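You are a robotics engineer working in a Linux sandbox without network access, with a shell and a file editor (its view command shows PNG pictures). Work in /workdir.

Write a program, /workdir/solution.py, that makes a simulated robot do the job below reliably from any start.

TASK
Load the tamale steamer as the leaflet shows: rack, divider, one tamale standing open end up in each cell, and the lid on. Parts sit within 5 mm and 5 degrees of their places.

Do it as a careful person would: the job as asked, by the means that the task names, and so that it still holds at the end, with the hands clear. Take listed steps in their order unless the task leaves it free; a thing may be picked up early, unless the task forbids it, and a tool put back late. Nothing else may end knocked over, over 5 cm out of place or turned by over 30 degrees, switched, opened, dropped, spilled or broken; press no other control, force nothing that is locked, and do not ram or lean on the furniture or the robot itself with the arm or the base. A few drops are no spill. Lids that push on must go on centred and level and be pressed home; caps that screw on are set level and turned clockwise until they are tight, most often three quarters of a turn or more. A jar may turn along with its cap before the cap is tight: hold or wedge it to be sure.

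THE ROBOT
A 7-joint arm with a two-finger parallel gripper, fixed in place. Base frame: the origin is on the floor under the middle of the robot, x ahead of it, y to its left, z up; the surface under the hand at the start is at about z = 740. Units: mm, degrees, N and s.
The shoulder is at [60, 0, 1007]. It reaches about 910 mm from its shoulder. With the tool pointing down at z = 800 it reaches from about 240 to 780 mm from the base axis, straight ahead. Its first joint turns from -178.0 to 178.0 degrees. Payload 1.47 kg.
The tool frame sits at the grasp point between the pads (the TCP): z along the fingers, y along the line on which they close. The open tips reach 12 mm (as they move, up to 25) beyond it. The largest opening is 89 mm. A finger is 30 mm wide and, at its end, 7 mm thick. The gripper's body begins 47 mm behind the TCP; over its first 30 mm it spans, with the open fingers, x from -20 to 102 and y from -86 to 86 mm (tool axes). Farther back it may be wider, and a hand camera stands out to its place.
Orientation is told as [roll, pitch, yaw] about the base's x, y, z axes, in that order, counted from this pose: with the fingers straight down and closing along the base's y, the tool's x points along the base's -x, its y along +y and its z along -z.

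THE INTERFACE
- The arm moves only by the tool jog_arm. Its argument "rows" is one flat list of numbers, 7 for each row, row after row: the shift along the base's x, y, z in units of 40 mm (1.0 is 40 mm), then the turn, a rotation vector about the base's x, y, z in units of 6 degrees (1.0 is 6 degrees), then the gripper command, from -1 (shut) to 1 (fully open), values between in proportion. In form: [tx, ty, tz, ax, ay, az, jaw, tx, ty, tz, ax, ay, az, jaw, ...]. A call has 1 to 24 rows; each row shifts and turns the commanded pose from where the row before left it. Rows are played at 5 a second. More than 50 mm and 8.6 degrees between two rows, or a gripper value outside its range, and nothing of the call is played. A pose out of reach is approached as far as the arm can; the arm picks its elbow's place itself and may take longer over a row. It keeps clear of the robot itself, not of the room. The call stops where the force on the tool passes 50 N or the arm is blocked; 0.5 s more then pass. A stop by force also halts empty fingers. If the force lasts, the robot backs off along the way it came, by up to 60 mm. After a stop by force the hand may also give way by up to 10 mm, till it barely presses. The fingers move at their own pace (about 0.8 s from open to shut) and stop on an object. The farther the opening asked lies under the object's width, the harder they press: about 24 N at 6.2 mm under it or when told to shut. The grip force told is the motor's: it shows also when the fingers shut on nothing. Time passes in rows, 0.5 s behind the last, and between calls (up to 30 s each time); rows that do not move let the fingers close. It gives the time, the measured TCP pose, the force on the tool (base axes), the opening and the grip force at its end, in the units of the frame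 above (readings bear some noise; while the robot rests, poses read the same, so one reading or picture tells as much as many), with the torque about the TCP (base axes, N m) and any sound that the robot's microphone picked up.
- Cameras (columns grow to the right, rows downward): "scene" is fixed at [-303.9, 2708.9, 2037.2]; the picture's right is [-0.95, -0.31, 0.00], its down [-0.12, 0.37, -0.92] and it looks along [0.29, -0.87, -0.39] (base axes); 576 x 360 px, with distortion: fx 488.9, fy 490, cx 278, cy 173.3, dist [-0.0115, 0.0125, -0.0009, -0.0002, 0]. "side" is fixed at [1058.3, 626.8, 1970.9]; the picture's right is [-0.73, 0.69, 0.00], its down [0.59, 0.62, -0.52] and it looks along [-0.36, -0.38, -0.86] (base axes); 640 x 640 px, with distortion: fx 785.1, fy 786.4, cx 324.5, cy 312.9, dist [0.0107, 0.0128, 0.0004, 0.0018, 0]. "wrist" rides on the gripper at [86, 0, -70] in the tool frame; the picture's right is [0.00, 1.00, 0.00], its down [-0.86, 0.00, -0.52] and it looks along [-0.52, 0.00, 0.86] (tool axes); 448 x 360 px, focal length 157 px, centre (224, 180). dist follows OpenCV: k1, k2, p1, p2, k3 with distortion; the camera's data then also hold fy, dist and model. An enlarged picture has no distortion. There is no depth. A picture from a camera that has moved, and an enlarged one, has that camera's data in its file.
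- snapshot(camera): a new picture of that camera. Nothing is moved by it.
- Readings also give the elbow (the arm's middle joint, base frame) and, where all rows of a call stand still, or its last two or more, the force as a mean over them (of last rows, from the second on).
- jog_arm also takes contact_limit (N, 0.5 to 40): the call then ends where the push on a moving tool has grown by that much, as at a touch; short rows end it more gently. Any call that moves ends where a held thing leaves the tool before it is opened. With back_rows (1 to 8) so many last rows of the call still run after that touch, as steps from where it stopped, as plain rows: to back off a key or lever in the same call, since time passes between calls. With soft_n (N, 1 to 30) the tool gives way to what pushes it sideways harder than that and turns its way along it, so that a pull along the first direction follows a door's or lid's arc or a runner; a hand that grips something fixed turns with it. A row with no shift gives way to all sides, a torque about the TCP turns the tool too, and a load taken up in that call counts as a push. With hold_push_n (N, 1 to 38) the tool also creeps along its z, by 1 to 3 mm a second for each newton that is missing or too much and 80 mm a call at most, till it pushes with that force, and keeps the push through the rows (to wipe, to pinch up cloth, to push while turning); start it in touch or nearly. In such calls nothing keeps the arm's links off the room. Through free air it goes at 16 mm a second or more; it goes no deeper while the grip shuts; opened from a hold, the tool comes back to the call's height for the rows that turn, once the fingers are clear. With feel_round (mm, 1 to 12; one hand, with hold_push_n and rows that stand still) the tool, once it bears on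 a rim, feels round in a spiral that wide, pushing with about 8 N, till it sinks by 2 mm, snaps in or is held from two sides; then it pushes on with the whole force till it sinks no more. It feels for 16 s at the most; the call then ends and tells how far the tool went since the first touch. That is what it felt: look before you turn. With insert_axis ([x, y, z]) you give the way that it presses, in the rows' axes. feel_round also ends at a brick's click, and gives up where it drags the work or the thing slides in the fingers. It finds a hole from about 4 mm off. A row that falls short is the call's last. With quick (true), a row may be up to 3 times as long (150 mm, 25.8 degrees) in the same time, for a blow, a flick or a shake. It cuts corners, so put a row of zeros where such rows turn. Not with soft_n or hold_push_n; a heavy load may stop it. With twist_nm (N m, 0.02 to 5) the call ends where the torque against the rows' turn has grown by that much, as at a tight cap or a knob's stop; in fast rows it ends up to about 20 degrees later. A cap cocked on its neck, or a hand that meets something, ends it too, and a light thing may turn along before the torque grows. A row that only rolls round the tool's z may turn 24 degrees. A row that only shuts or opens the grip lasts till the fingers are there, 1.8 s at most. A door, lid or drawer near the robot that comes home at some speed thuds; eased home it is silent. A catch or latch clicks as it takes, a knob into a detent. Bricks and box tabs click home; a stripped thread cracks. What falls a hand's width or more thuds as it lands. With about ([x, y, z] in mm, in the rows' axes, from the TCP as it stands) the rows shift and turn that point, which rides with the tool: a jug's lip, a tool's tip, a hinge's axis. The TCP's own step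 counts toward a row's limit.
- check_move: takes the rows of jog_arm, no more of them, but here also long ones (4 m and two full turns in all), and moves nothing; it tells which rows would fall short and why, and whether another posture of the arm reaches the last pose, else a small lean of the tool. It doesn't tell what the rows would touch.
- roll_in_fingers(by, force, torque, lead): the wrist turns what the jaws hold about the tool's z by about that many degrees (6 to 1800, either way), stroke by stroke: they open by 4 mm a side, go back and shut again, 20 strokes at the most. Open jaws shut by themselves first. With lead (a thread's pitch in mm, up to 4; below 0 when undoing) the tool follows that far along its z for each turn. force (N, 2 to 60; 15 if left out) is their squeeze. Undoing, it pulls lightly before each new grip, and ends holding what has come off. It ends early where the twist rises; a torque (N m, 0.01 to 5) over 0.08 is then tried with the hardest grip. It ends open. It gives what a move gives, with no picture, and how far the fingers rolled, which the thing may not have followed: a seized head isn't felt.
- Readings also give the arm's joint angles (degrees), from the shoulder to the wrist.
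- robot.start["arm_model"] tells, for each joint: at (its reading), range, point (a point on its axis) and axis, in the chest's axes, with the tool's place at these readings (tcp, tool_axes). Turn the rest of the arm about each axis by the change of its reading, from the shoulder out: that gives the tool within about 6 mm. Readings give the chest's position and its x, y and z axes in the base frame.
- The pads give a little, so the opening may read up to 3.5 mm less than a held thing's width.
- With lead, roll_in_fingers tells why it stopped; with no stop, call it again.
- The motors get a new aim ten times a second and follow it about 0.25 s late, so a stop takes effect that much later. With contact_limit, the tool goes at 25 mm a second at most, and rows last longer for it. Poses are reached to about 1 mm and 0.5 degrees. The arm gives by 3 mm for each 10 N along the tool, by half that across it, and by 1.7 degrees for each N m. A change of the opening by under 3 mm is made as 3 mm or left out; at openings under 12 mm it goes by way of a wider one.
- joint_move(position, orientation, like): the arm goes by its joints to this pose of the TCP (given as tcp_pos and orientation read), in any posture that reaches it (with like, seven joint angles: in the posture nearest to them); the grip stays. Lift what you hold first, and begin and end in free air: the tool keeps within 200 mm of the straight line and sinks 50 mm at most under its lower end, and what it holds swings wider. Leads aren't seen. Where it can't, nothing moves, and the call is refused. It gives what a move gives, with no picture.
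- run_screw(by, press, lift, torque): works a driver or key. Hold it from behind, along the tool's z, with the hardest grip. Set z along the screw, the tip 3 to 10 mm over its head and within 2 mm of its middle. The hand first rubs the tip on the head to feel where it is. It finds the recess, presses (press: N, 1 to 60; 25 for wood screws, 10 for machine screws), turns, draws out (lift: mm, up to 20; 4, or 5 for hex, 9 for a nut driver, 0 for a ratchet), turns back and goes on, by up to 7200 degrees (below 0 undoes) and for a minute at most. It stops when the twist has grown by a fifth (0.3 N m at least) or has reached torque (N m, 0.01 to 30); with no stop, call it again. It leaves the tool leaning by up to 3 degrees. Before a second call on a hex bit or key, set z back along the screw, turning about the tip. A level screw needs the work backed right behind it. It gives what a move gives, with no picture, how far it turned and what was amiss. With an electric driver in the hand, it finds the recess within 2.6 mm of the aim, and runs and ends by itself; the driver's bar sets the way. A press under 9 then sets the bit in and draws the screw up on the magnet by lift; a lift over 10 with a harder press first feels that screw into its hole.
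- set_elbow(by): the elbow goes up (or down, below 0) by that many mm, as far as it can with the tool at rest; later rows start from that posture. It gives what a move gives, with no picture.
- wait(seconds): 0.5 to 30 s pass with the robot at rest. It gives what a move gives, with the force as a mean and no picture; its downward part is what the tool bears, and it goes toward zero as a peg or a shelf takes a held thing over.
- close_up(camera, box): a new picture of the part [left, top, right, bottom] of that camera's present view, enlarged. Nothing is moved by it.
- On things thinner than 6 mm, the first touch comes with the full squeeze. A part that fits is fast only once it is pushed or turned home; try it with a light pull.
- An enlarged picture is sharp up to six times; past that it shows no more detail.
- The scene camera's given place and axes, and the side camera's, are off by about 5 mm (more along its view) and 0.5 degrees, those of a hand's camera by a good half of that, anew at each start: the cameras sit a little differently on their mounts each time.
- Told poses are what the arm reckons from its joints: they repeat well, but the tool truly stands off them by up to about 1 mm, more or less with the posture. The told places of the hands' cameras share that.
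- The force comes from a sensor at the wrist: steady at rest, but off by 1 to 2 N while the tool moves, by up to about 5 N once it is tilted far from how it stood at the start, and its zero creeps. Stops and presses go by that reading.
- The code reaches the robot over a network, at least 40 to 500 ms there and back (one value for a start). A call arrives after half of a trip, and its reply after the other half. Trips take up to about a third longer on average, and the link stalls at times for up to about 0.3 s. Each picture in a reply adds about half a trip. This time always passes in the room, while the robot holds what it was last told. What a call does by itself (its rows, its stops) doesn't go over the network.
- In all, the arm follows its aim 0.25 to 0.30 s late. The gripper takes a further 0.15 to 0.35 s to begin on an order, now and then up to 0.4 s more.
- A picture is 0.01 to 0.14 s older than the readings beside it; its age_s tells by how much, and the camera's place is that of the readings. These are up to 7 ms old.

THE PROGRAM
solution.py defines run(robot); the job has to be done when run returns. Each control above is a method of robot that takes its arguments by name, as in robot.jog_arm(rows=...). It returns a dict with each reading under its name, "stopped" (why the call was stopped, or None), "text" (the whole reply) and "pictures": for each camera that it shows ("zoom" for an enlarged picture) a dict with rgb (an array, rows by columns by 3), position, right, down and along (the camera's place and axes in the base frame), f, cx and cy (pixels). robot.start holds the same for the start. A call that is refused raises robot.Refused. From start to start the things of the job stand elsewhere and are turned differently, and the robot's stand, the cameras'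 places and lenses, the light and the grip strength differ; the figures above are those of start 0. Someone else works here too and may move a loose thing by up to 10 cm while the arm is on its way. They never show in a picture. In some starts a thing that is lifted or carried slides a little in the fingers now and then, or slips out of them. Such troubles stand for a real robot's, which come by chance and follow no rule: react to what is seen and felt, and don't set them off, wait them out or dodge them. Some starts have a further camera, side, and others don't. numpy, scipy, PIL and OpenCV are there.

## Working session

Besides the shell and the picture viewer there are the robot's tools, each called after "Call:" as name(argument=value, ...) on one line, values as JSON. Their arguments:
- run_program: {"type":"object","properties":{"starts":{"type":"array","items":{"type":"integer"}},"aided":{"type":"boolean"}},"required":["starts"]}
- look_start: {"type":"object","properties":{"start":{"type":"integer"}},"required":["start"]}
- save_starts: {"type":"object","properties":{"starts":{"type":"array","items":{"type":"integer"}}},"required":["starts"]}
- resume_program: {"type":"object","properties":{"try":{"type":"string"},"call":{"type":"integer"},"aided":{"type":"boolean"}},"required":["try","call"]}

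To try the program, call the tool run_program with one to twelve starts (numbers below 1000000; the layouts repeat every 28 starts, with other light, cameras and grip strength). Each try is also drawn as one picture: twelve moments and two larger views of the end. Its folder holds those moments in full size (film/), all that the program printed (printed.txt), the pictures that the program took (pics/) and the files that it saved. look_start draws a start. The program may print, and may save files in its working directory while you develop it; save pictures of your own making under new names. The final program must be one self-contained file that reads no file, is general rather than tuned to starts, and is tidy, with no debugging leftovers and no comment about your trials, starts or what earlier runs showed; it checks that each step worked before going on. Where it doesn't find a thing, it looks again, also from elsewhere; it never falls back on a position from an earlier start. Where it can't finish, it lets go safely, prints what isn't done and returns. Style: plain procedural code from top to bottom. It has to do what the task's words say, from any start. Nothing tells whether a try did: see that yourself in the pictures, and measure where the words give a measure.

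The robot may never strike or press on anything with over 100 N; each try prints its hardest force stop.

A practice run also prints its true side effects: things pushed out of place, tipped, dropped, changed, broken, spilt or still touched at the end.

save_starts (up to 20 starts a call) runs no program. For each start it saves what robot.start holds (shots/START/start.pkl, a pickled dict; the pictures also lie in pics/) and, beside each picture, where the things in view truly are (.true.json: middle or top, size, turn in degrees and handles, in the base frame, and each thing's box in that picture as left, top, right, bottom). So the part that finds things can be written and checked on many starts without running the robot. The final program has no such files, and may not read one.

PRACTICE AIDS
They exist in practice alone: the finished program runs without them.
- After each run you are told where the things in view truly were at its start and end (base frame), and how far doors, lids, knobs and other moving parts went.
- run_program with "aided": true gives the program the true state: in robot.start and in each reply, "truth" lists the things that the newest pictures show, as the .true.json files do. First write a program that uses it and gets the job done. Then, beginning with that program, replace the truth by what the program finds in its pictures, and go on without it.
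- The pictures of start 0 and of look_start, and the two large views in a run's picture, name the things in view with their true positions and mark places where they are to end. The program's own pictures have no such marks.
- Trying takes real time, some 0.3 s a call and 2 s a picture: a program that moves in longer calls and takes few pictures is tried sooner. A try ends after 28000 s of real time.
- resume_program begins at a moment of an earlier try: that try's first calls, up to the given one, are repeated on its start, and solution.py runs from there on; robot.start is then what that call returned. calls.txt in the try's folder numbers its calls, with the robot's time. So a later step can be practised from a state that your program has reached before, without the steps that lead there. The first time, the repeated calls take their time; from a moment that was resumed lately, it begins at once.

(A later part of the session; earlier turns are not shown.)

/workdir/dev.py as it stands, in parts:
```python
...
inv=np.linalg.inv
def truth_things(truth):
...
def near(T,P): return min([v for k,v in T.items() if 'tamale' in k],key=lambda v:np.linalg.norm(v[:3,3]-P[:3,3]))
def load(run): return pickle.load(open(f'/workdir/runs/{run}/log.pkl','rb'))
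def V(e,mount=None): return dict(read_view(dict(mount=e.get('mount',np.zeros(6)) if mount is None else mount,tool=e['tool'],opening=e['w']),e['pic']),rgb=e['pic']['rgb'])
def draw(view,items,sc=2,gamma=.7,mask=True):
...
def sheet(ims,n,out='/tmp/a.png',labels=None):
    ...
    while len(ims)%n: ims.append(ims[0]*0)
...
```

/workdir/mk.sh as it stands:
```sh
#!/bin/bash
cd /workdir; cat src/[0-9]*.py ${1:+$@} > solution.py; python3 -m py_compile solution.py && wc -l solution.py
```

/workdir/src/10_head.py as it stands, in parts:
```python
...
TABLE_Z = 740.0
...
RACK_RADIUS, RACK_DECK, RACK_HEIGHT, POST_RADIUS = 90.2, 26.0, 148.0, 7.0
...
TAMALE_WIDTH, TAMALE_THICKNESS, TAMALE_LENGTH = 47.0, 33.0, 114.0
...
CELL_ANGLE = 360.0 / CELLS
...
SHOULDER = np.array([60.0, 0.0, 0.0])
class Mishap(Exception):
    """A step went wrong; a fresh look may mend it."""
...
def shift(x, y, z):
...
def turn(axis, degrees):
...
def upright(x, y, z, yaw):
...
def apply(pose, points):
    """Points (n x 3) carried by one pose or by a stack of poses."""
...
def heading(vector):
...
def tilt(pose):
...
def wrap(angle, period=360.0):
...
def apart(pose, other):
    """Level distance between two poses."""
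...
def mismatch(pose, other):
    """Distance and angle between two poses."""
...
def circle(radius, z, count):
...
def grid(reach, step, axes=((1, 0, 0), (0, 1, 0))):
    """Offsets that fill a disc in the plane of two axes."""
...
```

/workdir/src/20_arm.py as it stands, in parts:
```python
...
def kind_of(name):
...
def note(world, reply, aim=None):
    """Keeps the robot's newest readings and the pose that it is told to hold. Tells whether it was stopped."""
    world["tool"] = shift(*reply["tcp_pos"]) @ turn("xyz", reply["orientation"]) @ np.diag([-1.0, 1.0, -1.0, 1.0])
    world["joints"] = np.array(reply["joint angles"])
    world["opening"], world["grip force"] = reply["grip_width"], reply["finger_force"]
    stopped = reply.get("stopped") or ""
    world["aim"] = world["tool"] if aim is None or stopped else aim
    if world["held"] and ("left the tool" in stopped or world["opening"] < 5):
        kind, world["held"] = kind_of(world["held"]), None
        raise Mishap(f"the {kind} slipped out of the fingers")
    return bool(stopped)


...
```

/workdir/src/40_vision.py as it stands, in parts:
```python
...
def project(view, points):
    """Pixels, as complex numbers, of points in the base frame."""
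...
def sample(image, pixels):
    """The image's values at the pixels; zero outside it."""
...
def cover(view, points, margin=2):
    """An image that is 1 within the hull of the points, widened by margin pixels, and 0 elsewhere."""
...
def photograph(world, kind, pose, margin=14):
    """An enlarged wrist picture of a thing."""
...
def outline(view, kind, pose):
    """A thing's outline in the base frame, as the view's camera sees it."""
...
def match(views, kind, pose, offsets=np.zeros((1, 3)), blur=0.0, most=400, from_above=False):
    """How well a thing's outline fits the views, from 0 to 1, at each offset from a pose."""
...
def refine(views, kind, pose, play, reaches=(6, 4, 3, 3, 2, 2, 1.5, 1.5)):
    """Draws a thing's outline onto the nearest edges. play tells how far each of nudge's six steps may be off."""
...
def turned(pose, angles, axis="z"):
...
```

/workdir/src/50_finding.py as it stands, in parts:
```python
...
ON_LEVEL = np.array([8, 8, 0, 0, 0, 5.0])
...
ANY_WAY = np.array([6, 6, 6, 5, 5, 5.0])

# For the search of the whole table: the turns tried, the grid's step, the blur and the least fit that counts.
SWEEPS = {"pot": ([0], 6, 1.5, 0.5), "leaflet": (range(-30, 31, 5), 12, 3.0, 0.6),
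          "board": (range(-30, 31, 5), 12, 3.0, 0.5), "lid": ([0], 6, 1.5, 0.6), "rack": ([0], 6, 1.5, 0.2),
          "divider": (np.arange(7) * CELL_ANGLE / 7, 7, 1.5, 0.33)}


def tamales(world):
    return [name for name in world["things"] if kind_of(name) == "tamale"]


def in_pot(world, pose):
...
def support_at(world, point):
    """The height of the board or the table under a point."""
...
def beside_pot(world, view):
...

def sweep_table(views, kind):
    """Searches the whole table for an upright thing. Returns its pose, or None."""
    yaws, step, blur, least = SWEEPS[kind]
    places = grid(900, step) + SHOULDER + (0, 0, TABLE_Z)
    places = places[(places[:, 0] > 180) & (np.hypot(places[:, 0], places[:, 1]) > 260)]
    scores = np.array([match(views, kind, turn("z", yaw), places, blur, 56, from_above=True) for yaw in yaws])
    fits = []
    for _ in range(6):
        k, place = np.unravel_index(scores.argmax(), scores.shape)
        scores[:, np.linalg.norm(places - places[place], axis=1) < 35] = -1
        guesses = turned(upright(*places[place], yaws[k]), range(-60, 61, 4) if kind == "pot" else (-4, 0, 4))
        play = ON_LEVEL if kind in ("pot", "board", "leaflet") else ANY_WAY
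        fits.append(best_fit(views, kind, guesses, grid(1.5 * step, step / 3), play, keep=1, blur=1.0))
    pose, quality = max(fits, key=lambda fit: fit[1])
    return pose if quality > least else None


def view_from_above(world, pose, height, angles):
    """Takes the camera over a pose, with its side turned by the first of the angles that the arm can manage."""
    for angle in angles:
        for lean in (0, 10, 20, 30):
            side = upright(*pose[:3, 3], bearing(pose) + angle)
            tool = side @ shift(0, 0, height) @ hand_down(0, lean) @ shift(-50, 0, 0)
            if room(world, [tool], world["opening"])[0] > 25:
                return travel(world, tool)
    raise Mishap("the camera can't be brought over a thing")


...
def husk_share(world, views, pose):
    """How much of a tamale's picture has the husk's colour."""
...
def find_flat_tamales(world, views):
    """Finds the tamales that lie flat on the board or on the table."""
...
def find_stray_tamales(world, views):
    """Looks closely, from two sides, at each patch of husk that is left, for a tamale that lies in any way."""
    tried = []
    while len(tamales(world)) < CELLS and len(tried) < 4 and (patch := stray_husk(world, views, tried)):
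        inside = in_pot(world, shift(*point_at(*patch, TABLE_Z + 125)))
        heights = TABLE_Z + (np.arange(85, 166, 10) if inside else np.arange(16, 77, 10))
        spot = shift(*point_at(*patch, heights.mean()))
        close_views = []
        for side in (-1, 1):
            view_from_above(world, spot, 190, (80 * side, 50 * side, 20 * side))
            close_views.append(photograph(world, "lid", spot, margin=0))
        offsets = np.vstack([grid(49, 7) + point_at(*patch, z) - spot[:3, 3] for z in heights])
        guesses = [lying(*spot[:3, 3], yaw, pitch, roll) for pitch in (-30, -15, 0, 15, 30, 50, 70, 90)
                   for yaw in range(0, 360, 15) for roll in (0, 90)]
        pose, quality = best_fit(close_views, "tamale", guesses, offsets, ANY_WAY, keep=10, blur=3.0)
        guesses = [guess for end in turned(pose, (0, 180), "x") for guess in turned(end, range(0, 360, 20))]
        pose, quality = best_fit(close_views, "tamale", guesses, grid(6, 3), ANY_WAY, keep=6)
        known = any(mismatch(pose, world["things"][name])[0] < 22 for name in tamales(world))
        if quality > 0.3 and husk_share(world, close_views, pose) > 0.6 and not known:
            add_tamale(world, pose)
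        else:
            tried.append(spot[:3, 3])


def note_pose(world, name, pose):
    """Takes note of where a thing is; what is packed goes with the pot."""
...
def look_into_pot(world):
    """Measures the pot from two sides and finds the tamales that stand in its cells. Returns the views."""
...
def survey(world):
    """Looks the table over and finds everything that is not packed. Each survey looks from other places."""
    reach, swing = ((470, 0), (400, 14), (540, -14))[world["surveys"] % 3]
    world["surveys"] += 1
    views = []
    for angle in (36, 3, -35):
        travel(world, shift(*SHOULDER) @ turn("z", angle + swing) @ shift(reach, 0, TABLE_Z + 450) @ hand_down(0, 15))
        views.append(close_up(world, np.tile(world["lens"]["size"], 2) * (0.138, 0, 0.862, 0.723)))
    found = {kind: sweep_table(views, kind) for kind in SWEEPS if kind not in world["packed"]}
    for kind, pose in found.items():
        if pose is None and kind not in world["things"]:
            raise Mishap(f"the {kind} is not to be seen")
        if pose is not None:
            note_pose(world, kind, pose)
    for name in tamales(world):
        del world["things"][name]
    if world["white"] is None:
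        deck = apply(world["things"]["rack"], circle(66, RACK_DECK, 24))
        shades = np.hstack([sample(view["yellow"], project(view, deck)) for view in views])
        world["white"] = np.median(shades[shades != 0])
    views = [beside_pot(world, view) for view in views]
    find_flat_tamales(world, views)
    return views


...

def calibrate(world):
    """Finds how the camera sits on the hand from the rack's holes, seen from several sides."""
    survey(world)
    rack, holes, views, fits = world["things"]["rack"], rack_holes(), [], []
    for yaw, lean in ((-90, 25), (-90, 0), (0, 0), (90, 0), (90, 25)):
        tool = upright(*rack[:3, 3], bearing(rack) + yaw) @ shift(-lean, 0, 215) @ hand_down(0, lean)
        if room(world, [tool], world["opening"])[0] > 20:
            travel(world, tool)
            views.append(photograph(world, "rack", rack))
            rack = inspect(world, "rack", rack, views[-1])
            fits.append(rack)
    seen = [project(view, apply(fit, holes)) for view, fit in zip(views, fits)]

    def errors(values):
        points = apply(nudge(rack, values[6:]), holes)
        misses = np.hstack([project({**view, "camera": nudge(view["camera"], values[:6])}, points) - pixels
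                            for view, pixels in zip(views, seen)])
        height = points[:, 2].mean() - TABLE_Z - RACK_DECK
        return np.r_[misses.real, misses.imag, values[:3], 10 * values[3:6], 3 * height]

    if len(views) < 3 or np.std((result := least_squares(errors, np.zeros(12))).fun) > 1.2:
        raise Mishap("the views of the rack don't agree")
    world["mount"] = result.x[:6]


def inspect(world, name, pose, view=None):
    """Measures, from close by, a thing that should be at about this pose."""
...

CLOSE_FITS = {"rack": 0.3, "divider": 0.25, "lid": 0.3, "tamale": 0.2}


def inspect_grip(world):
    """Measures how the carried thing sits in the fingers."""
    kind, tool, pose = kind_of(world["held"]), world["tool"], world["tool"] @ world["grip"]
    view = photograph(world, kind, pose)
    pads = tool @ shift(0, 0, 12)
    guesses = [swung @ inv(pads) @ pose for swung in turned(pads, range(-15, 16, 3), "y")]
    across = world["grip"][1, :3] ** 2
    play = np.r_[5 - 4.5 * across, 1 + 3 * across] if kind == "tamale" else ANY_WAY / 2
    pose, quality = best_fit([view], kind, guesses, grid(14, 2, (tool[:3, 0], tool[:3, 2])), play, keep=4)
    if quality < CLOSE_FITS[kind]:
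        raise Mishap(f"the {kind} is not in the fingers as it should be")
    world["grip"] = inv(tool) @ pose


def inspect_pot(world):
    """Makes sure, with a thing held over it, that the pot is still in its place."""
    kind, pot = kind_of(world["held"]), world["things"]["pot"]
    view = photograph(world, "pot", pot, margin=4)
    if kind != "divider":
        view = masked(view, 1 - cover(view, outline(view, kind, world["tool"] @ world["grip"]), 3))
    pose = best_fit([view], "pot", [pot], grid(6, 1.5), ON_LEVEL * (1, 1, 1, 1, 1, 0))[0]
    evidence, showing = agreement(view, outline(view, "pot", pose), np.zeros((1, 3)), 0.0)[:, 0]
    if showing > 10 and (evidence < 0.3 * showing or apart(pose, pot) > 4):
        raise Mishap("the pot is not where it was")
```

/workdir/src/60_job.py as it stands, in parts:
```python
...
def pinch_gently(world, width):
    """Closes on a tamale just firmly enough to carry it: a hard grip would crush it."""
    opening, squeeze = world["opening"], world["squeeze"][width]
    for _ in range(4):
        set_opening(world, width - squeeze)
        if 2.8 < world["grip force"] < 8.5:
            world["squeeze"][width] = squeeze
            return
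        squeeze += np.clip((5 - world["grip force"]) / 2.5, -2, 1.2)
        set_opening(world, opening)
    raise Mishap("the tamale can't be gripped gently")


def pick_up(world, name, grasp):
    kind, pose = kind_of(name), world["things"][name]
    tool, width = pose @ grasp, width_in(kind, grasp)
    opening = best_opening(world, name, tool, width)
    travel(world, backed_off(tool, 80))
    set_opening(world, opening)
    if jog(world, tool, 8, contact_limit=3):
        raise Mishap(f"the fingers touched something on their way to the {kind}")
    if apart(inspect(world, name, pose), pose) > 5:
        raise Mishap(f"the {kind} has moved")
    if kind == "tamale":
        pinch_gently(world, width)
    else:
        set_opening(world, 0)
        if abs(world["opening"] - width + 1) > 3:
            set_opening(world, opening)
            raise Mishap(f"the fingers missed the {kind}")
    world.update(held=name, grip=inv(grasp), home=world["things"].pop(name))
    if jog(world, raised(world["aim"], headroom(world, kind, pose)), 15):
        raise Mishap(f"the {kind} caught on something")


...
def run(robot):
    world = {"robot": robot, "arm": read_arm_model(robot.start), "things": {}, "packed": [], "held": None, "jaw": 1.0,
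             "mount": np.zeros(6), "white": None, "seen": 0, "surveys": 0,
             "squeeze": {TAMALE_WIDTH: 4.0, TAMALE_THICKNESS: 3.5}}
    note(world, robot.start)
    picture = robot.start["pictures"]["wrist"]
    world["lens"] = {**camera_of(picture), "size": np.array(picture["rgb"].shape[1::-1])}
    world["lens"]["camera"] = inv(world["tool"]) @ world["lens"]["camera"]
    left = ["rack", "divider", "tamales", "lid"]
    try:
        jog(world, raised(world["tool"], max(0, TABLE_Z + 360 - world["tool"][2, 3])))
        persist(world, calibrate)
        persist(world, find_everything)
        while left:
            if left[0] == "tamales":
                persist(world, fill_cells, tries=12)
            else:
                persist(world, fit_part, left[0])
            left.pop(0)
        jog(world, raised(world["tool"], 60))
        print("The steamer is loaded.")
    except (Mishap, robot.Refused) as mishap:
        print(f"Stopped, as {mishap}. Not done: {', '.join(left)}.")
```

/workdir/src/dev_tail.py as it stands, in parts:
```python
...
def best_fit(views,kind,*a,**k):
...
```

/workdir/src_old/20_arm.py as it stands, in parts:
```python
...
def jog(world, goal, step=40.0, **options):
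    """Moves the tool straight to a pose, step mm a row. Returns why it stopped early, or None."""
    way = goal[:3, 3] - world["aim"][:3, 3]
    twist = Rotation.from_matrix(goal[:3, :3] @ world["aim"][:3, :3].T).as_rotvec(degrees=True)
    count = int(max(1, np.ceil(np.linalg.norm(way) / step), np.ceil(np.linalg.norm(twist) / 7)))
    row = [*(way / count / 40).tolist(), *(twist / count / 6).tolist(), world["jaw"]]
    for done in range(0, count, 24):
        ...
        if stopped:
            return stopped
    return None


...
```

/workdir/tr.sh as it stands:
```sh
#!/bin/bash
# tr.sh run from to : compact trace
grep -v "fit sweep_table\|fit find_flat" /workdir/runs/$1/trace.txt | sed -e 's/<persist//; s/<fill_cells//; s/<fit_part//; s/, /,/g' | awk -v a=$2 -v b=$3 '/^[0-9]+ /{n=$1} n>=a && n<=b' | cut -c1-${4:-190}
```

```bash
cd /workdir && cat > /tmp/t.py <<'E'
exec(open('/workdir/dev.py').read())
for run in ('013_start3','013_start1'):
    L=load(run)
    for i,e in enumerate(L):
        if not e['tag'].startswith('inspect_grip'): continue
        v=V(e); f=e['fits'][-1]; k=f[1]; TT=truth_things(e['truth']); tool=e['tool']; P=tool@e['grip']
        T=near(TT,P) if k=='tamale' else TT[k]; R=tool[:3,:3].T
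        across=e['grip'][1,:3]**2; play=np.r_[1.5-.5*across,.3+1.2*across]; t0=time.time()
        firm=refine([v],k,P,play*.7); pads=tool@shift(0,0,12)
        G=[s@inv(pads)@firm for s in turned(pads,np.arange(-15,16,1.5),'y')]
        slid,q=best_fit([v],k,G,grid(14,1,(tool[:3,0],tool[:3,2])),play,keep=6,blur=1.5)
        er=lambda p:(R@(p[:3,3]-T[:3,3])).round(1).tolist()+[round(tilt(p),1),round(wrap(heading(p[:,0])-heading(T[:,0]),180 if k!='divider' else CELL_ANGLE),1)]
        print(run[-1],i,k,(R@(T[:3,3]-P[:3,3])).round(1),round(tilt(T)),f'firm {match([v],k,firm)[0]:.2f}',*er(firm),f'| slid {q:.2f}',*er(slid),f'{time.time()-t0:.1f}s')
E
python3 /tmp/t.py
```

```text
3 15 rack [ 0.3 -0.5 -0.4] 0 firm 0.70 -0.4 -0.2 0.3 0.4 0.0 | slid 0.70 -0.3 -0.3 0.3 0.4 0.1 0.4s
3 20 divider [ 0.2 -0.2  2.9] 0 firm 0.53 -0.0 -0.1 -3.2 0.1 -0.4 | slid 0.55 0.3 -0.0 -2.3 0.8 -0.4 0.4s
3 25 tamale [-0.8 -0.4  1.4] 1 firm 0.44 -0.3 0.2 -2.1 0.4 0.2 | slid 0.50 -1.7 -0.1 -0.9 0.9 0.2 0.4s
3 28 tamale [ 1.2 -1.   0.6] 0 firm 0.46 -0.8 -0.1 -0.4 0.2 -1.0 | slid 0.51 -0.4 -0.5 -0.5 0.5 -1.0 0.4s
1 15 rack [-0.2  0.9 -1.2] 0 firm 0.70 -1.2 -0.7 0.2 0.2 -0.2 | slid 0.71 -1.3 -0.7 0.1 0.3 -0.2 0.3s
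1 20 divider [1.9 0.8 1.7] 0 firm 0.44 -1.6 -0.5 -1.9 0.1 0.1 | slid 0.49 -0.4 -0.5 -5.5 1.1 0.1 0.4s
1 25 tamale [-0.3  0.2  0.8] 0 firm 0.44 -0.5 -0.1 -1.0 0.4 -0.0 | slid 0.43 -0.7 -0.0 -0.9 0.5 -0.0 0.4s
1 28 tamale [0.5 0.7 2.7] 0 firm 0.43 -0.7 -0.8 -2.0 0.2 -0.1 | slid 0.46 -1.3 -0.9 -1.2 0.3 -0.1 0.4s
1 33 tamale [0.  0.3 4.6] 4 firm 0.12 0.2 -0.5 -4.5 0.3 2.8 | slid 0.36 -0.2 0.4 -1.1 5.0 2.8 0.4s
1 45 tamale [ 1.   0.8 -3.8] 1 firm 0.26 -0.9 -1.3 3.9 0.5 4.4 | slid 0.35 -1.7 -1.5 1.7 1.3 4.4 0.4s
1 57 tamale [-0.6 -0.5  1.6] 0 firm 0.43 -0.3 0.9 -1.5 0.2 -0.5 | slid 0.47 -0.7 1.1 -1.1 0.4 -0.5 0.4s
1 60 tamale [ 1.9 -0.9  0.1] 0 firm 0.46 -1.0 1.8 -0.5 0.9 0.9 | slid 0.55 0.8 2.1 -2.7 0.1 0.9 0.4s
```

```bash
cd /workdir && python3 - <<'E'
p='src/50_finding.py'; s=open(p).read()
a=s.index('def inspect_grip'); b=s.index('def inspect_pot')
s=s[:a]+'''def inspect_grip(world):
    """Measures how the carried thing sits in the fingers: it may have slid or swung between the pads."""
    kind, tool, pose = kind_of(world["held"]), world["tool"], world["tool"] @ world["grip"]
    views = [photograph(world, kind, pose)]
    across = world["grip"][1, :3] ** 2
    play = np.r_[1.5 - 0.5 * across, 0.3 + 1.2 * across]
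    pose, pads = refine(views, kind, pose, 0.7 * play), tool @ shift(0, 0, 12)
    quality = match(views, kind, pose)[0]
    guesses = [swung @ inv(pads) @ pose for swung in turned(pads, np.arange(-15, 16, 1.5), "y")]
    slid, slid_quality = best_fit(views, kind, guesses, grid(14, 1, (tool[:3, 0], tool[:3, 2])), play, keep=6, blur=1.5)
    if max(quality, slid_quality) < CLOSE_FITS[kind]:
        raise Mishap(f"the {kind} is not in the fingers as it should be")
    world["grip"] = inv(tool) @ (slid if slid_quality > quality + 0.04 else pose)


'''+s[b:]
s=s.replace('''CLOSE_FITS = {"rack": 0.3, "divider": 0.25, "lid": 0.3, "tamale": 0.2}


''','')
a=s.index('# For the search of the whole table'); b=s.index('def tamales(')
s=s[:a]+'''# For the search of the whole table: the turns tried, the grid's step, the blur and the least fit that counts.
SWEEPS = {"leaflet": (range(-30, 31, 5), 12, 3.0, 0.6), "board": (range(-30, 31, 5), 12, 3.0, 0.5),
          "pot": ([0], 6, 1.5, 0.5), "lid": ([0], 6, 1.5, 0.6), "rack": ([0], 6, 1.5, 0.2),
          "divider": (np.arange(7) * CELL_ANGLE / 7, 7, 1.5, 0.33)}
# The least fit that counts from close by.
CLOSE_FITS = {"rack": 0.3, "divider": 0.25, "lid": 0.3, "tamale": 0.2}


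'''+s[b:]
a=s.index('def sweep_table'); b=s.index('def view_from_above')
s=s[:a]+'''def sweep_table(world, views, kind):
    """Finds an upright thing where it was before, or else anywhere on the table. Returns its pose, or None."""
    yaws, step, blur, least = SWEEPS[kind]
    play = ON_LEVEL if kind in ("pot", "board", "leaflet") else ANY_WAY
    if kind in world["things"]:
        pose, quality = best_fit(views, kind, [world["things"][kind]], grid(6, 2), play, blur=1.0)
        if quality > least + 0.1:
            return pose
    places = grid(900, step) + SHOULDER + (0, 0, TABLE_Z)
    places = places[(places[:, 0] > (500 if kind == "leaflet" else 180)) & (np.hypot(*places[:, :2].T) > 260)]
    if kind == "board":
        places = places[apply(inv(world["things"]["leaflet"]), places)[:, 0] < 0]
    scores = np.array([match(views, kind, turn("z", yaw), places, blur, 56, from_above=True) for yaw in yaws])
    fits = []
    for _ in range(6):
        k, place = np.unravel_index(scores.argmax(), scores.shape)
        scores[:, np.linalg.norm(places - places[place], axis=1) < 35] = -1
        guesses = turned(upright(*places[place], yaws[k]), range(-60, 61, 4) if kind == "pot" else (-4, 0, 4))
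        fits.append(best_fit(views, kind, guesses, grid(1.5 * step, step / 3), play, keep=1, blur=1.0))
    pose, quality = max(fits, key=lambda fit: fit[1])
    return pose if quality > least else None


'''+s[b:]
a=s.index('    found = {kind: sweep_table'); b=s.index('def calibrate')
s=s[:a]+'''    for kind in SWEEPS:
        if kind in world["packed"]:
            continue
        if (pose := sweep_table(world, views, kind)) is not None:
            note_pose(world, kind, pose)
        elif kind not in world["things"]:
            raise Mishap(f"the {kind} is not to be seen")
    if world["white"] is None:
        deck = apply(world["things"]["rack"], circle(66, RACK_DECK, 24))
        shades = np.hstack([sample(view["yellow"], project(view, deck)) for view in views])
        world["white"] = np.median(shades[shades != 0])
    return views


def find_everything(world):
    views = [beside_pot(world, view) for view in survey(world)]
    for name in tamales(world):
        del world["things"][name]
    find_flat_tamales(world, views)
    find_stray_tamales(world, look_into_pot(world) + views)


'''+s[b:]
s=s.replace('''    """Looks the table over and finds everything that is not packed. Each survey looks from other places."""''','''    """Looks the table over, each time from other places, and finds all but the tamales. Returns the views."""''')
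s=s.replace('''        known = any(mismatch(pose, world["things"][name])[0] < 22''','''        if tilt(pose) < 5 and not inside:
            foot = support_at(world, pose[:3, 3])
            pose = upright(*pose[:2, 3], foot + TAMALE_LENGTH / 2, heading(pose[:, 0]))
            pose, quality = best_fit(close_views, "tamale", turned(pose, (0, 180)), grid(6, 1.5), ON_LEVEL)
        known = any(mismatch(pose, world["things"][name])[0] < 22''')
open(p,'w').write(s)

p='src/20_arm.py'; s=open(p).read()
s=s.replace('''    if world["held"] and ("left the tool" in stopped or world["opening"] < 5):''','''    if world["held"] and (world["grip force"] < 1 or world["opening"] < 5):''')
s=s.replace('''    stopped = reply.get("stopped") or ""
''','''    stopped = bool(reply.get("stopped"))
''').replace("    return bool(stopped)\n","    return stopped\n")
open(p,'w').write(s)

p='src/60_job.py'; s=open(p).read()
s=s.replace('''if 2.8 < world["grip force"] < 8.5:''','''if 3.3 < world["grip force"] < 8:''').replace('''(5 - world["grip force"]) / 2.5, -2, 1.2)''','''(5.3 - world["grip force"]) / 3, -2, 1.2)''')
s=s.replace('''    if apart(inspect(world, name, pose), pose) > 5:''','''    if not in_pot(world, pose) and apart(inspect(world, name, pose), pose) > 5:''')
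s=s.replace("{TAMALE_WIDTH: 4.0, TAMALE_THICKNESS: 3.5}","{TAMALE_WIDTH: 3.8, TAMALE_THICKNESS: 4.0}")
open(p,'w').write(s)
E
./mk.sh src/dev_tail.py
```

```text
1276 solution.py
```

Call:
run_program(starts=[2,4,5,12], aided=true)

```text
start 2: the program ran to its end; ended at 147 s after 79 calls; force stops 0; side effects: none; picture: runs/014_start2/film.png
truly, at the start (base frame, mm): steamer pot middle [425.0, 7.0, 819.0], turned -1.0 degrees; steamer rack middle [365.0, -202.0, 814.0], turned -180.0 degrees; steamer divider middle [725.0, -187.0, 796.0], turned 77.0 degrees; husk tamale middle [357.0, 447.0, 768.0], turned -83.0 degrees; husk tamale middle [367.0, 370.0, 768.0], turned -83.0 degrees; husk tamale middle [377.0, 292.0, 768.0], turned -83.0 degrees; husk tamale middle [386.0, 215.0, 768.0], turned -83.0 degrees; husk tamale middle [509.0, 427.0, 768.0], turned -83.0 degrees; husk tamale middle [519.0, 349.0, 768.0], turned -83.0 degrees; husk tamale middle [528.0, 272.0, 768.0], turned -83.0 degrees; steamer lid middle [414.0, -483.0, 766.0], turned -42.0 degrees; tamale board middle [446.0, 340.0, 746.0], turned -83.0 degrees
truly, at the end (base frame, mm): steamer pot middle [425.0, 7.0, 819.0], turned -1.0 degrees; steamer rack middle [523.0, -348.0, 786.0], turned -38.0 degrees; steamer divider middle [727.0, -188.0, 796.0], turned 78.0 degrees; husk tamale middle [357.0, 447.0, 768.0], turned -83.0 degrees; husk tamale middle [367.0, 370.0, 768.0], turned -83.0 degrees; husk tamale middle [377.0, 292.0, 768.0], turned -83.0 degrees; husk tamale middle [386.0, 215.0, 768.0], turned -83.0 degrees; husk tamale middle [509.0, 427.0, 768.0], turned -83.0 degrees; husk tamale middle [519.0, 349.0, 768.0], turned -83.0 degrees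; husk tamale middle [528.0, 272.0, 768.0], turned -83.0 degrees; steamer lid middle [414.0, -484.0, 766.0], turned -42.0 degrees
Mishap: the rack slipped out of the fingers.
Mishap: the rack is not to be seen.
Mishap: the rack is not to be seen.
Mishap: the rack is not to be seen.
Mishap: the rack is not to be seen.
Mishap: the rack is not to be seen.
Stopped, as it went wrong too often. Not done: rack, divider, tamales, lid.

start 4: the program ran to its end; ended at 579 s after 286 calls; force stops 0; side effects: none; picture: runs/014_start4/film.png
truly, at the start (base frame, mm): steamer pot middle [485.0, 129.0, 819.0], turned 5.0 degrees; steamer rack middle [437.0, -164.0, 814.0], turned 6.0 degrees; steamer divider middle [730.0, -115.0, 796.0], turned 157.0 degrees; husk tamale middle [438.0, 560.0, 768.0], turned -98.0 degrees; husk tamale middle [428.0, 483.0, 768.0], turned -98.0 degrees; husk tamale middle [418.0, 405.0, 768.0], turned -98.0 degrees; husk tamale middle [408.0, 328.0, 768.0], turned -98.0 degrees; husk tamale middle [580.0, 502.0, 768.0], turned -98.0 degrees; husk tamale middle [570.0, 425.0, 768.0], turned -98.0 degrees; husk tamale middle [560.0, 347.0, 768.0], turned -98.0 degrees; steamer lid middle [424.0, -421.0, 766.0], turned 103.0 degrees
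truly, at the end (base frame, mm): steamer pot middle [485.0, 129.0, 819.0], turned 5.0 degrees; steamer rack middle [486.0, 128.0, 818.0], turned 6.0 degrees; steamer divider middle [490.0, 126.0, 826.0], turned 161.0 degrees; husk tamale middle [438.0, 560.0, 768.0], turned -98.0 degrees; husk tamale middle [428.0, 483.0, 768.0], turned -98.0 degrees; husk tamale middle [418.0, 405.0, 768.0], turned -98.0 degrees; husk tamale middle [408.0, 328.0, 768.0], turned -98.0 degrees; husk tamale middle [580.0, 502.0, 768.0], turned -98.0 degrees; husk tamale middle [570.0, 425.0, 768.0], turned -98.0 degrees; husk tamale middle [560.0, 347.0, 768.0], turned -98.0 degrees; steamer lid middle [424.0, -421.0, 766.0], turned 103.0 degrees; tamale board middle [497.0, 434.0, 746.0], turned -98.0 degrees; steamer leaflet middle [811.0, 415.0, 873.0], turned -95.0 degrees
Mishap: the tamale is not where it should be.
Mishap: the tamale is not where it should be.
Mishap: the tamale is not where it should be.
Mishap: the tamale is not where it should be.
Mishap: the tamale is not where it should be.
Mishap: the tamale is not where it should be.
Mishap: the tamale is not where it should be.
Mishap: the tamale is not where it should be.
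Mishap: the tamale is not where it should be.
Mishap: the tamale is not where it should be.
Mishap: the tamale is not where it should be.
Mishap: the tamale is not where it should be.
Stopped, as it went wrong too often. Not done: tamales, lid.

start 5: the program ran to its end; ended at 1056 s after 546 calls; force stops 0; side effects: none; picture: runs/014_start5/film.png
truly, at the start (base frame, mm): steamer pot middle [492.0, 63.0, 819.0], turned -5.0 degrees; steamer rack middle [362.0, -199.0, 814.0], turned -88.0 degrees; steamer divider middle [673.0, -176.0, 796.0], turned -73.0 degrees; husk tamale middle [363.0, 482.0, 768.0], turned -84.0 degrees; husk tamale middle [371.0, 404.0, 768.0], turned -84.0 degrees; husk tamale middle [380.0, 327.0, 768.0], turned -84.0 degrees; husk tamale middle [388.0, 249.0, 768.0], turned -84.0 degrees; husk tamale middle [514.0, 459.0, 768.0], turned -84.0 degrees; husk tamale middle [523.0, 381.0, 768.0], turned -84.0 degrees; husk tamale middle [531.0, 304.0, 768.0], turned -84.0 degrees; steamer lid middle [607.0, -454.0, 766.0], turned 11.0 degrees
truly, at the end (base frame, mm): steamer pot middle [492.0, 63.0, 819.0], turned -5.0 degrees; steamer lid middle [493.0, 64.0, 916.0], turned 67.0 degrees
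Mishap: the divider is not in the fingers as it should be.
Mishap: the divider is not in the fingers as it should be.
Mishap: the divider is not in the fingers as it should be.
Mishap: the divider is not where it should be.
The steamer is loaded.

start 12: the program ran to its end; ended at 971 s after 472 calls; force stops 0; side effects: none; picture: runs/014_start12/film.png
truly, at the start (base frame, mm): steamer pot middle [517.0, -40.0, 819.0], turned -3.0 degrees; steamer rack middle [428.0, -328.0, 814.0], turned -88.0 degrees; steamer divider middle [626.0, -325.0, 796.0], turned 180.0 degrees; husk tamale middle [492.0, 380.0, 768.0], turned -94.0 degrees; husk tamale middle [486.0, 302.0, 768.0], turned -94.0 degrees; husk tamale middle [481.0, 225.0, 768.0], turned -94.0 degrees; husk tamale middle [475.0, 147.0, 768.0], turned -94.0 degrees; husk tamale middle [636.0, 331.0, 768.0], turned -94.0 degrees; husk tamale middle [631.0, 253.0, 768.0], turned -94.0 degrees; husk tamale middle [625.0, 175.0, 768.0], turned -94.0 degrees; steamer lid middle [665.0, -551.0, 766.0], turned -17.0 degrees
truly, at the end (base frame, mm): steamer pot middle [517.0, -40.0, 819.0], turned -3.0 degrees; steamer divider middle [523.0, -37.0, 826.0], turned -159.0 degrees; husk tamale middle [492.0, 380.0, 768.0], turned -94.0 degrees; husk tamale middle [510.0, 24.0, 827.0], turned 98.0 degrees; husk tamale middle [561.0, 7.0, 827.0], turned 49.0 degrees; husk tamale middle [582.0, -44.0, 827.0], turned -4.0 degrees; husk tamale middle [636.0, 331.0, 768.0], turned -94.0 degrees; husk tamale middle [631.0, 253.0, 768.0], turned -94.0 degrees; husk tamale middle [625.0, 175.0, 768.0], turned -94.0 degrees; tamale board middle [558.0, 258.0, 746.0], turned -94.0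 degrees; steamer leaflet middle [868.0, 279.0, 873.0], turned -94.0 degrees
Mishap: the tamale is not where it should be.
Mishap: the tamale is not where it should be.
Mishap: the tamale is not where it should be.
Mishap: the tamale is not where it should be.
Mishap: the tamale is not where it should be.
Mishap: the tamale is not where it should be.
Mishap: the tamale is not where it should be.
Mishap: the tamale is not where it should be.
Mishap: the tamale is not where it should be.
Mishap: the tamale is not where it should be.
Mishap: the tamale is not where it should be.
Mishap: the tamale is not where it should be.
Stopped, as it went wrong too often. Not done: tamales, lid.
```

```bash
cd /workdir; ls -l --time-style=full-iso runs/014_*/printed.txt runs/014_*/solution.py | cut -c35-120
```

```text
6-12-26 14:38:53.584958432 +0000 runs/014_start12/printed.txt
6-12-26 14:13:20.215211562 +0000 runs/014_start12/solution.py
6-12-26 14:16:44.512475655 +0000 runs/014_start2/printed.txt
6-12-26 14:13:19.735782529 +0000 runs/014_start2/solution.py
6-12-26 14:27:21.692502530 +0000 runs/014_start4/printed.txt
6-12-26 14:13:19.627801032 +0000 runs/014_start4/solution.py
6-12-26 14:42:17.180540300 +0000 runs/014_start5/printed.txt
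6-12-26 14:13:19.218698729 +0000 runs/014_start5/solution.py
```

```bash
cd /workdir && ./tr.sh 014_start2 30 40 200; echo; ./tr.sh 014_start4 62 72 170; echo; grep -n -B3 MISHAP runs/014_start5/trace.txt | cut -c1-170; grep -n -B3 MISHAP runs/014_start12/trace.txt | cut -c1-170 | head -12
```

```text
30 67.8 jog<travel<pick_up [365.0,-202.1,961.8] [-0.2,0.2,-179.8] F [-0.2,-0.2,-0.1] w 88.8 0.2 cmd 88.8 q [-32,-20,-1,138,0,62,-34] 
31 70.0 set_opening<pick_up<move [364.8,-202.1,961.6] [0.0,0.2,-179.8] F [0.2,-0.2,-0.3] w 43.9 0.0 cmd 44.0 q [-32,-20,-1,138,0,62,-33] 
32 73.9 jog<pick_up<move [364.7,-202.0,881.8] [-0.1,0.1,-179.8] F [-0.7,-0.1,0.0] w 43.9 0.0 cmd 44.0 q [-32,-13,-2,146,0,47,-34] 
33 PIC 14 inspect<pick_up<move
    fit inspect rack q 0.73 [365.1,-201.9,739.0] err [0.1,0.1,-1.0] yaw 0.3 tilt 0.0/0 0.0s
    fit inspect rack q 0.73 [365.1,-201.9,739.0] err [0.1,0.1,-1.0] yaw 0.3 tilt 0.1/0 0.1s
34 76.3 set_opening<pick_up<move [364.8,-202.0,882.0] [0.0,0.2,-179.8] F [-0.6,-0.2,0.2] w 14.0 27.7 cmd 0.0 q [-32,-13,-2,146,0,47,-34] 
35 77.9 jog<pick_up<move [364.8,-201.9,932.5] [0.0,0.2,-179.8] F [0.1,0.0,-1.2] w 14.0 28.2 cmd 0.0 q [-31,-18,-2,141,-1,57,-33] 
36 79.6 travel<put_down<move [362.7,-203.0,1061.7] [0.1,0.3,144.0] F [-0.3,0.1,-1.0] w 14.0 27.9 cmd 0.0 q [-34,-22,0,124,0,79,2] 
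37 81.4 travel<put_down<move [425.3,-9.6,1062.1] [0.5,0.1,175.4] F [-0.2,1.1,-0.3] w 0.0 20.7 cmd 0.0 q [-1,-22,0,123,-1,79,4] the held thing left the tool; the commanded pose is now the 
MISHAP the rack slipped out of the fingers
38 82.3 jog<back_off<back_off [424.9,-12.4,1062.0] [0.5,0.1,175.4] F [-0.6,0.0,-0.4] w 0.0 20.3 cmd 0.0 q [-1,-22,-1,123,-1,79,3] 
39 84.7 set_opening<back_off<back_off [424.9,-12.4,1062.0] [0.5,0.1,175.4] F [-0.6,-0.4,-0.4] w 88.8 0.1 cmd 88.8 q [-1,-22,-1,123,-1,79,3] 
40 87.3 travel<survey<find_everything [560.2,201.3,1190.8] [0.1,14.9,-158.1] F [-0.5,-0.5,-0.3] w 88.8 0.2 cmd 88.8 q [11,4,11,80,-1,81,1] 

62 124.5 jog<let_go<put_down [486.1,127.8,967.2] [0.0,0.1,-163.6] F [-0.1,-0.2,0.2] w 54.1 0.1 cmd 54.6 q [16,-5,1,122,0,62,0] 
63 PIC 22 inspect<move
    fit inspect divider q 0.53 [486.0,128.6,770.5] err [0.1,1.2,0.5] yaw -0.4 tilt 0.3/0 0.1s
    fit inspect divider q 0.53 [486.4,128.7,771.1] err [0.5,1.3,1.1] yaw -0.4 tilt 0.4/0 0.1s
    plan tamale 7 ([443.0,322.0,809.0],'tilt',0,'lean',70) 0.2s
64 126.5 travel<move [392.5,318.9,943.8] [-1.2,-20.2,175.3] F [-0.2,0.1,0.2] w 54.1 0.0 cmd 54.6 q [34,10,3,107,14,77,37] 
65 127.4 travel<move [417.5,328.8,861.5] [-0.1,-20.1,172.8] F [-0.2,0.1,0.1] w 54.1 0.1 cmd 54.6 q [34,21,3,107,14,68,37] 
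66 PIC 23 inspect<move
    fit inspect tamale q 0.62 [408.6,328.2,768.6] err [0.6,0.2,0.6] yaw 0.2 tilt 90.2/90 0.1s
    plan tamale 7 ([443.0,322.0,809.0],'tilt',0,'lean',70) 0.2s
67 128.7 jog<travel<pick_up [417.3,327.2,861.7] [0.1,-20.3,172.2] F [-0.2,0.1,0.5] w 54.1 0.0 cmd 54.6 q [34,21,2,107,14,68,37] 
68 130.5 set_opening<pick_up<move [417.3,327.2,861.7] [0.1,-20.3,172.2] F [-0.3,0.1,0.4] w 69.2 0.0 cmd 69.0 q [34,21,2,107,14,68,37] 
69 134.3 jog<pick_up<move [416.5,327.2,781.6] [0.1,-20.3,172.2] F [0.0,-0.1,0.2] w 69.2 0.0 cmd 69.0 q [34,28,3,110,15,57,35] 
70 PIC 24 inspect<pick_up<move
    fit inspect tamale q 0.54 [408.5,328.6,769.1] err [0.5,0.6,1.1] yaw 0.6 tilt 90.1/90 0.1s
MISHAP the tamale is not where it should be
71 136.7 jog<back_off<back_off [416.6,327.1,931.5] [0.1,-20.2,172.2] F [0.2,0.0,0.4] w 69.2 0.0 cmd 69.0 q [33,16,3,102,13,77,40] 
72 138.3 set_opening<back_off<back_off [416.4,327.0,931.6] [0.1,-20.2,172.2] F [0.2,0.1,0.3] w 88.8 0.0 cmd 88.8 q [33,16,3,102,13,77,40] 

97-55 116.9 travel<put_down<move [491.4, 62.9, 1022.4] [-0.1, 0.2, -174.3] F [0.0, 0.5, -2.0] w 22.1 28.0 cmd 0.0 q [7, -8, 1, 117, 0, 71, 2] 
98-56 PIC 20 inspect_grip<put_down<move
99-    fit inspect_grip divider q 0.25 [484.1, 61.8, 911.7] err [-7.9, -1.3, -4.3] yaw 5.5 tilt 1.6/0 0.3s
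100:MISHAP the divider is not in the fingers as it should be
--
150-88 184.4 travel<put_down<move [491.3, 63.6, 1022.1] [0.0, -0.2, -175.3] F [-0.1, 0.2, -1.7] w 22.1 27.9 cmd 0.0 q [8, -8, 0, 116, 0, 72, 4] 
151-89 PIC 29 inspect_grip<put_down<move
152-    fit inspect_grip divider q 0.22 [482.4, 62.5, 910.4] err [-8.6, -0.6, -3.6] yaw 5.5 tilt 1.3/0 0.4s
153:MISHAP the divider is not in the fingers as it should be
--
203-121 251.9 travel<put_down<move [490.7, 61.8, 1021.3] [-0.2, 0.1, -175.6] F [0.0, 0.2, -1.9] w 22.1 27.7 cmd 0.0 q [7, -8, 1, 117, 0, 71, 4] 
204-122 PIC 38 inspect_grip<put_down<move
205-    fit inspect_grip divider q 0.25 [481.0, 61.4, 914.8] err [-10.9, 0.3, 0.8] yaw 6.3 tilt 3.0/0 0.3s
206:MISHAP the divider is not in the fingers as it should be
--
250-150 PIC 46 inspect<pick_up<move
251-    fit inspect divider q 0.04 [663.1, -167.9, 742.4] err [-24.1, 85.5, 2.4] yaw -5.9 tilt 0.1/0 0.1s
252-    fit inspect divider q 0.05 [663.8, -167.0, 742.5] err [-23.3, 86.3, 2.5] yaw -8.3 tilt 0.1/0 0.1s
253:MISHAP the divider is not where it should be
273-185 375.3 jog<pick_up<move [501.2, 378.6, 782.1] [0.1, -20.0, 175.6] F [0.0, 0.1, -0.2] w 77.1 0.0 cmd 77.0 q [35, 46, 1, 79, 12, 70, 34] 
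274-186 PIC 50 inspect<pick_up<move
275-    fit inspect tamale q 0.59 [492.6, 379.0, 768.7] err [0.6, -1.0, 0.7] yaw -0.1 tilt 90.0/90 0.1s
276:MISHAP the tamale is not where it should be
--
332-219 445.9 jog<pick_up<move [501.4, 378.2, 781.7] [-0.1, -20.3, 175.5] F [0.4, 0.3, -0.4] w 77.5 0.0 cmd 77.0 q [35, 46, 1, 79, 13, 70, 34] 
333-220 PIC 61 inspect<pick_up<move
334-    fit inspect tamale q 0.59 [492.7, 379.1, 768.6] err [0.7, -0.9, 0.6] yaw -0.1 tilt 89.9/90 0.1s
335:MISHAP the tamale is not where it should be
--
421-275 561.0 jog<pick_up<move [501.5, 377.7, 781.9] [-0.3, -20.1, 175.6] F [0.3, 0.5, -0.3] w 76.8 0.1 cmd 77.0 q [34, 46, 2, 80, 12, 70, 34] 
422-276 PIC 78 inspect<pick_up<move
```

```bash
cd /workdir && ./tr.sh 014_start5 46 56 170; cat > /tmp/t.py <<'E'
exec(open('/workdir/dev.py').read())
ims=[]
for run,i in (('014_start4',24),('014_start12',50),('014_start5',18),('014_start5',19),('014_start5',20),('014_start2',-2)):
    e=load(run)[i]; v=V(e); f=e['fits'][-1] if e['fits'] else None; w=dict(white=e['white'])
    if f and f[1]=='tamale': print(i,e['white'],husk_share(w,[v],f[2]),np.percentile(v['yellow'][cover(v,outline(v,'tamale',f[2]),0)*v['free']>0],[10,50,90]))
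    ims.append(draw(v,[f[1:3]] if f else [],sc=2,mask=False))
sheet([cv2.resize(i,(500,402),interpolation=cv2.INTER_AREA) for i in ims],3)
E
python3 /tmp/t.py
```

```text
46 100.3 travel<move [676.0,-181.9,922.4] [-0.8,-0.5,169.5] F [0.3,0.0,-0.3] w 43.9 0.1 cmd 44.0 q [-17,37,0,72,1,72,-6] 
47 PIC 18 inspect<move
    fit inspect divider q 0.72 [673.6,-179.2,741.0] err [-0.6,0.9,1.0] yaw 0.3 tilt 0.5/0 0.1s
    fit inspect divider q 0.73 [674.2,-179.4,742.2] err [-0.1,0.7,2.2] yaw 0.3 tilt 0.4/0 0.1s
    plan divider ([491.0,64.0,770.0],'tilt',0,'lean',0) 1.4s
48 103.0 jog<travel<pick_up [673.6,-179.8,926.1] [-0.2,0.0,169.5] F [-0.3,0.2,0.0] w 43.9 0.1 cmd 44.0 q [-16,36,0,73,0,71,-6] 
49 104.7 set_opening<pick_up<move [673.6,-179.8,926.3] [0.2,0.4,169.5] F [-0.1,0.5,-0.3] w 55.2 0.1 cmd 54.6 q [-16,36,0,74,0,70,-6] 
50 108.5 jog<pick_up<move [673.5,-179.5,845.9] [0.2,0.4,169.5] F [0.3,0.6,-0.7] w 55.2 0.0 cmd 54.6 q [-16,40,0,81,0,59,-6] 
51 PIC 19 inspect<pick_up<move
    fit inspect divider q 0.62 [674.4,-179.9,742.9] err [0.2,0.3,2.9] yaw 0.3 tilt 0.3/0 0.1s
    fit inspect divider q 0.62 [674.4,-179.9,743.0] err [0.2,0.3,3.0] yaw 0.3 tilt 0.2/0 0.1s
52 111.2 set_opening<pick_up<move [673.5,-179.5,846.3] [0.2,0.4,169.6] F [0.0,0.2,-0.6] w 22.8 27.9 cmd 0.0 q [-16,40,0,81,0,59,-6] 
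53 112.7 jog<pick_up<move [673.0,-179.6,896.3] [0.2,0.4,169.5] F [0.0,0.0,-1.9] w 22.1 27.9 cmd 0.0 q [-16,37,-1,77,0,66,-6] 
54 114.7 travel<put_down<move [477.7,-124.5,1022.4] [0.1,0.1,160.6] F [0.0,0.5,-1.9] w 22.1 28.4 cmd 0.0 q [-15,-8,-2,117,0,71,3] 
55 116.9 travel<put_down<move [491.4,62.9,1022.4] [-0.1,0.2,-174.3] F [0.0,0.5,-2.0] w 22.1 28.0 cmd 0.0 q [7,-8,1,117,0,71,2] 
56 PIC 20 inspect_grip<put_down<move
    fit inspect_grip divider q 0.25 [484.1,61.8,911.7] err [-7.9,-1.3,-4.3] yaw 5.5 tilt 1.6/0 0.3s
MISHAP the divider is not in the fingers as it should be
24 0.032081913 0.30296537 [-0.02  0.22  0.36]
50 0.019430721 0.46480802 [0.   0.23 0.37]
```

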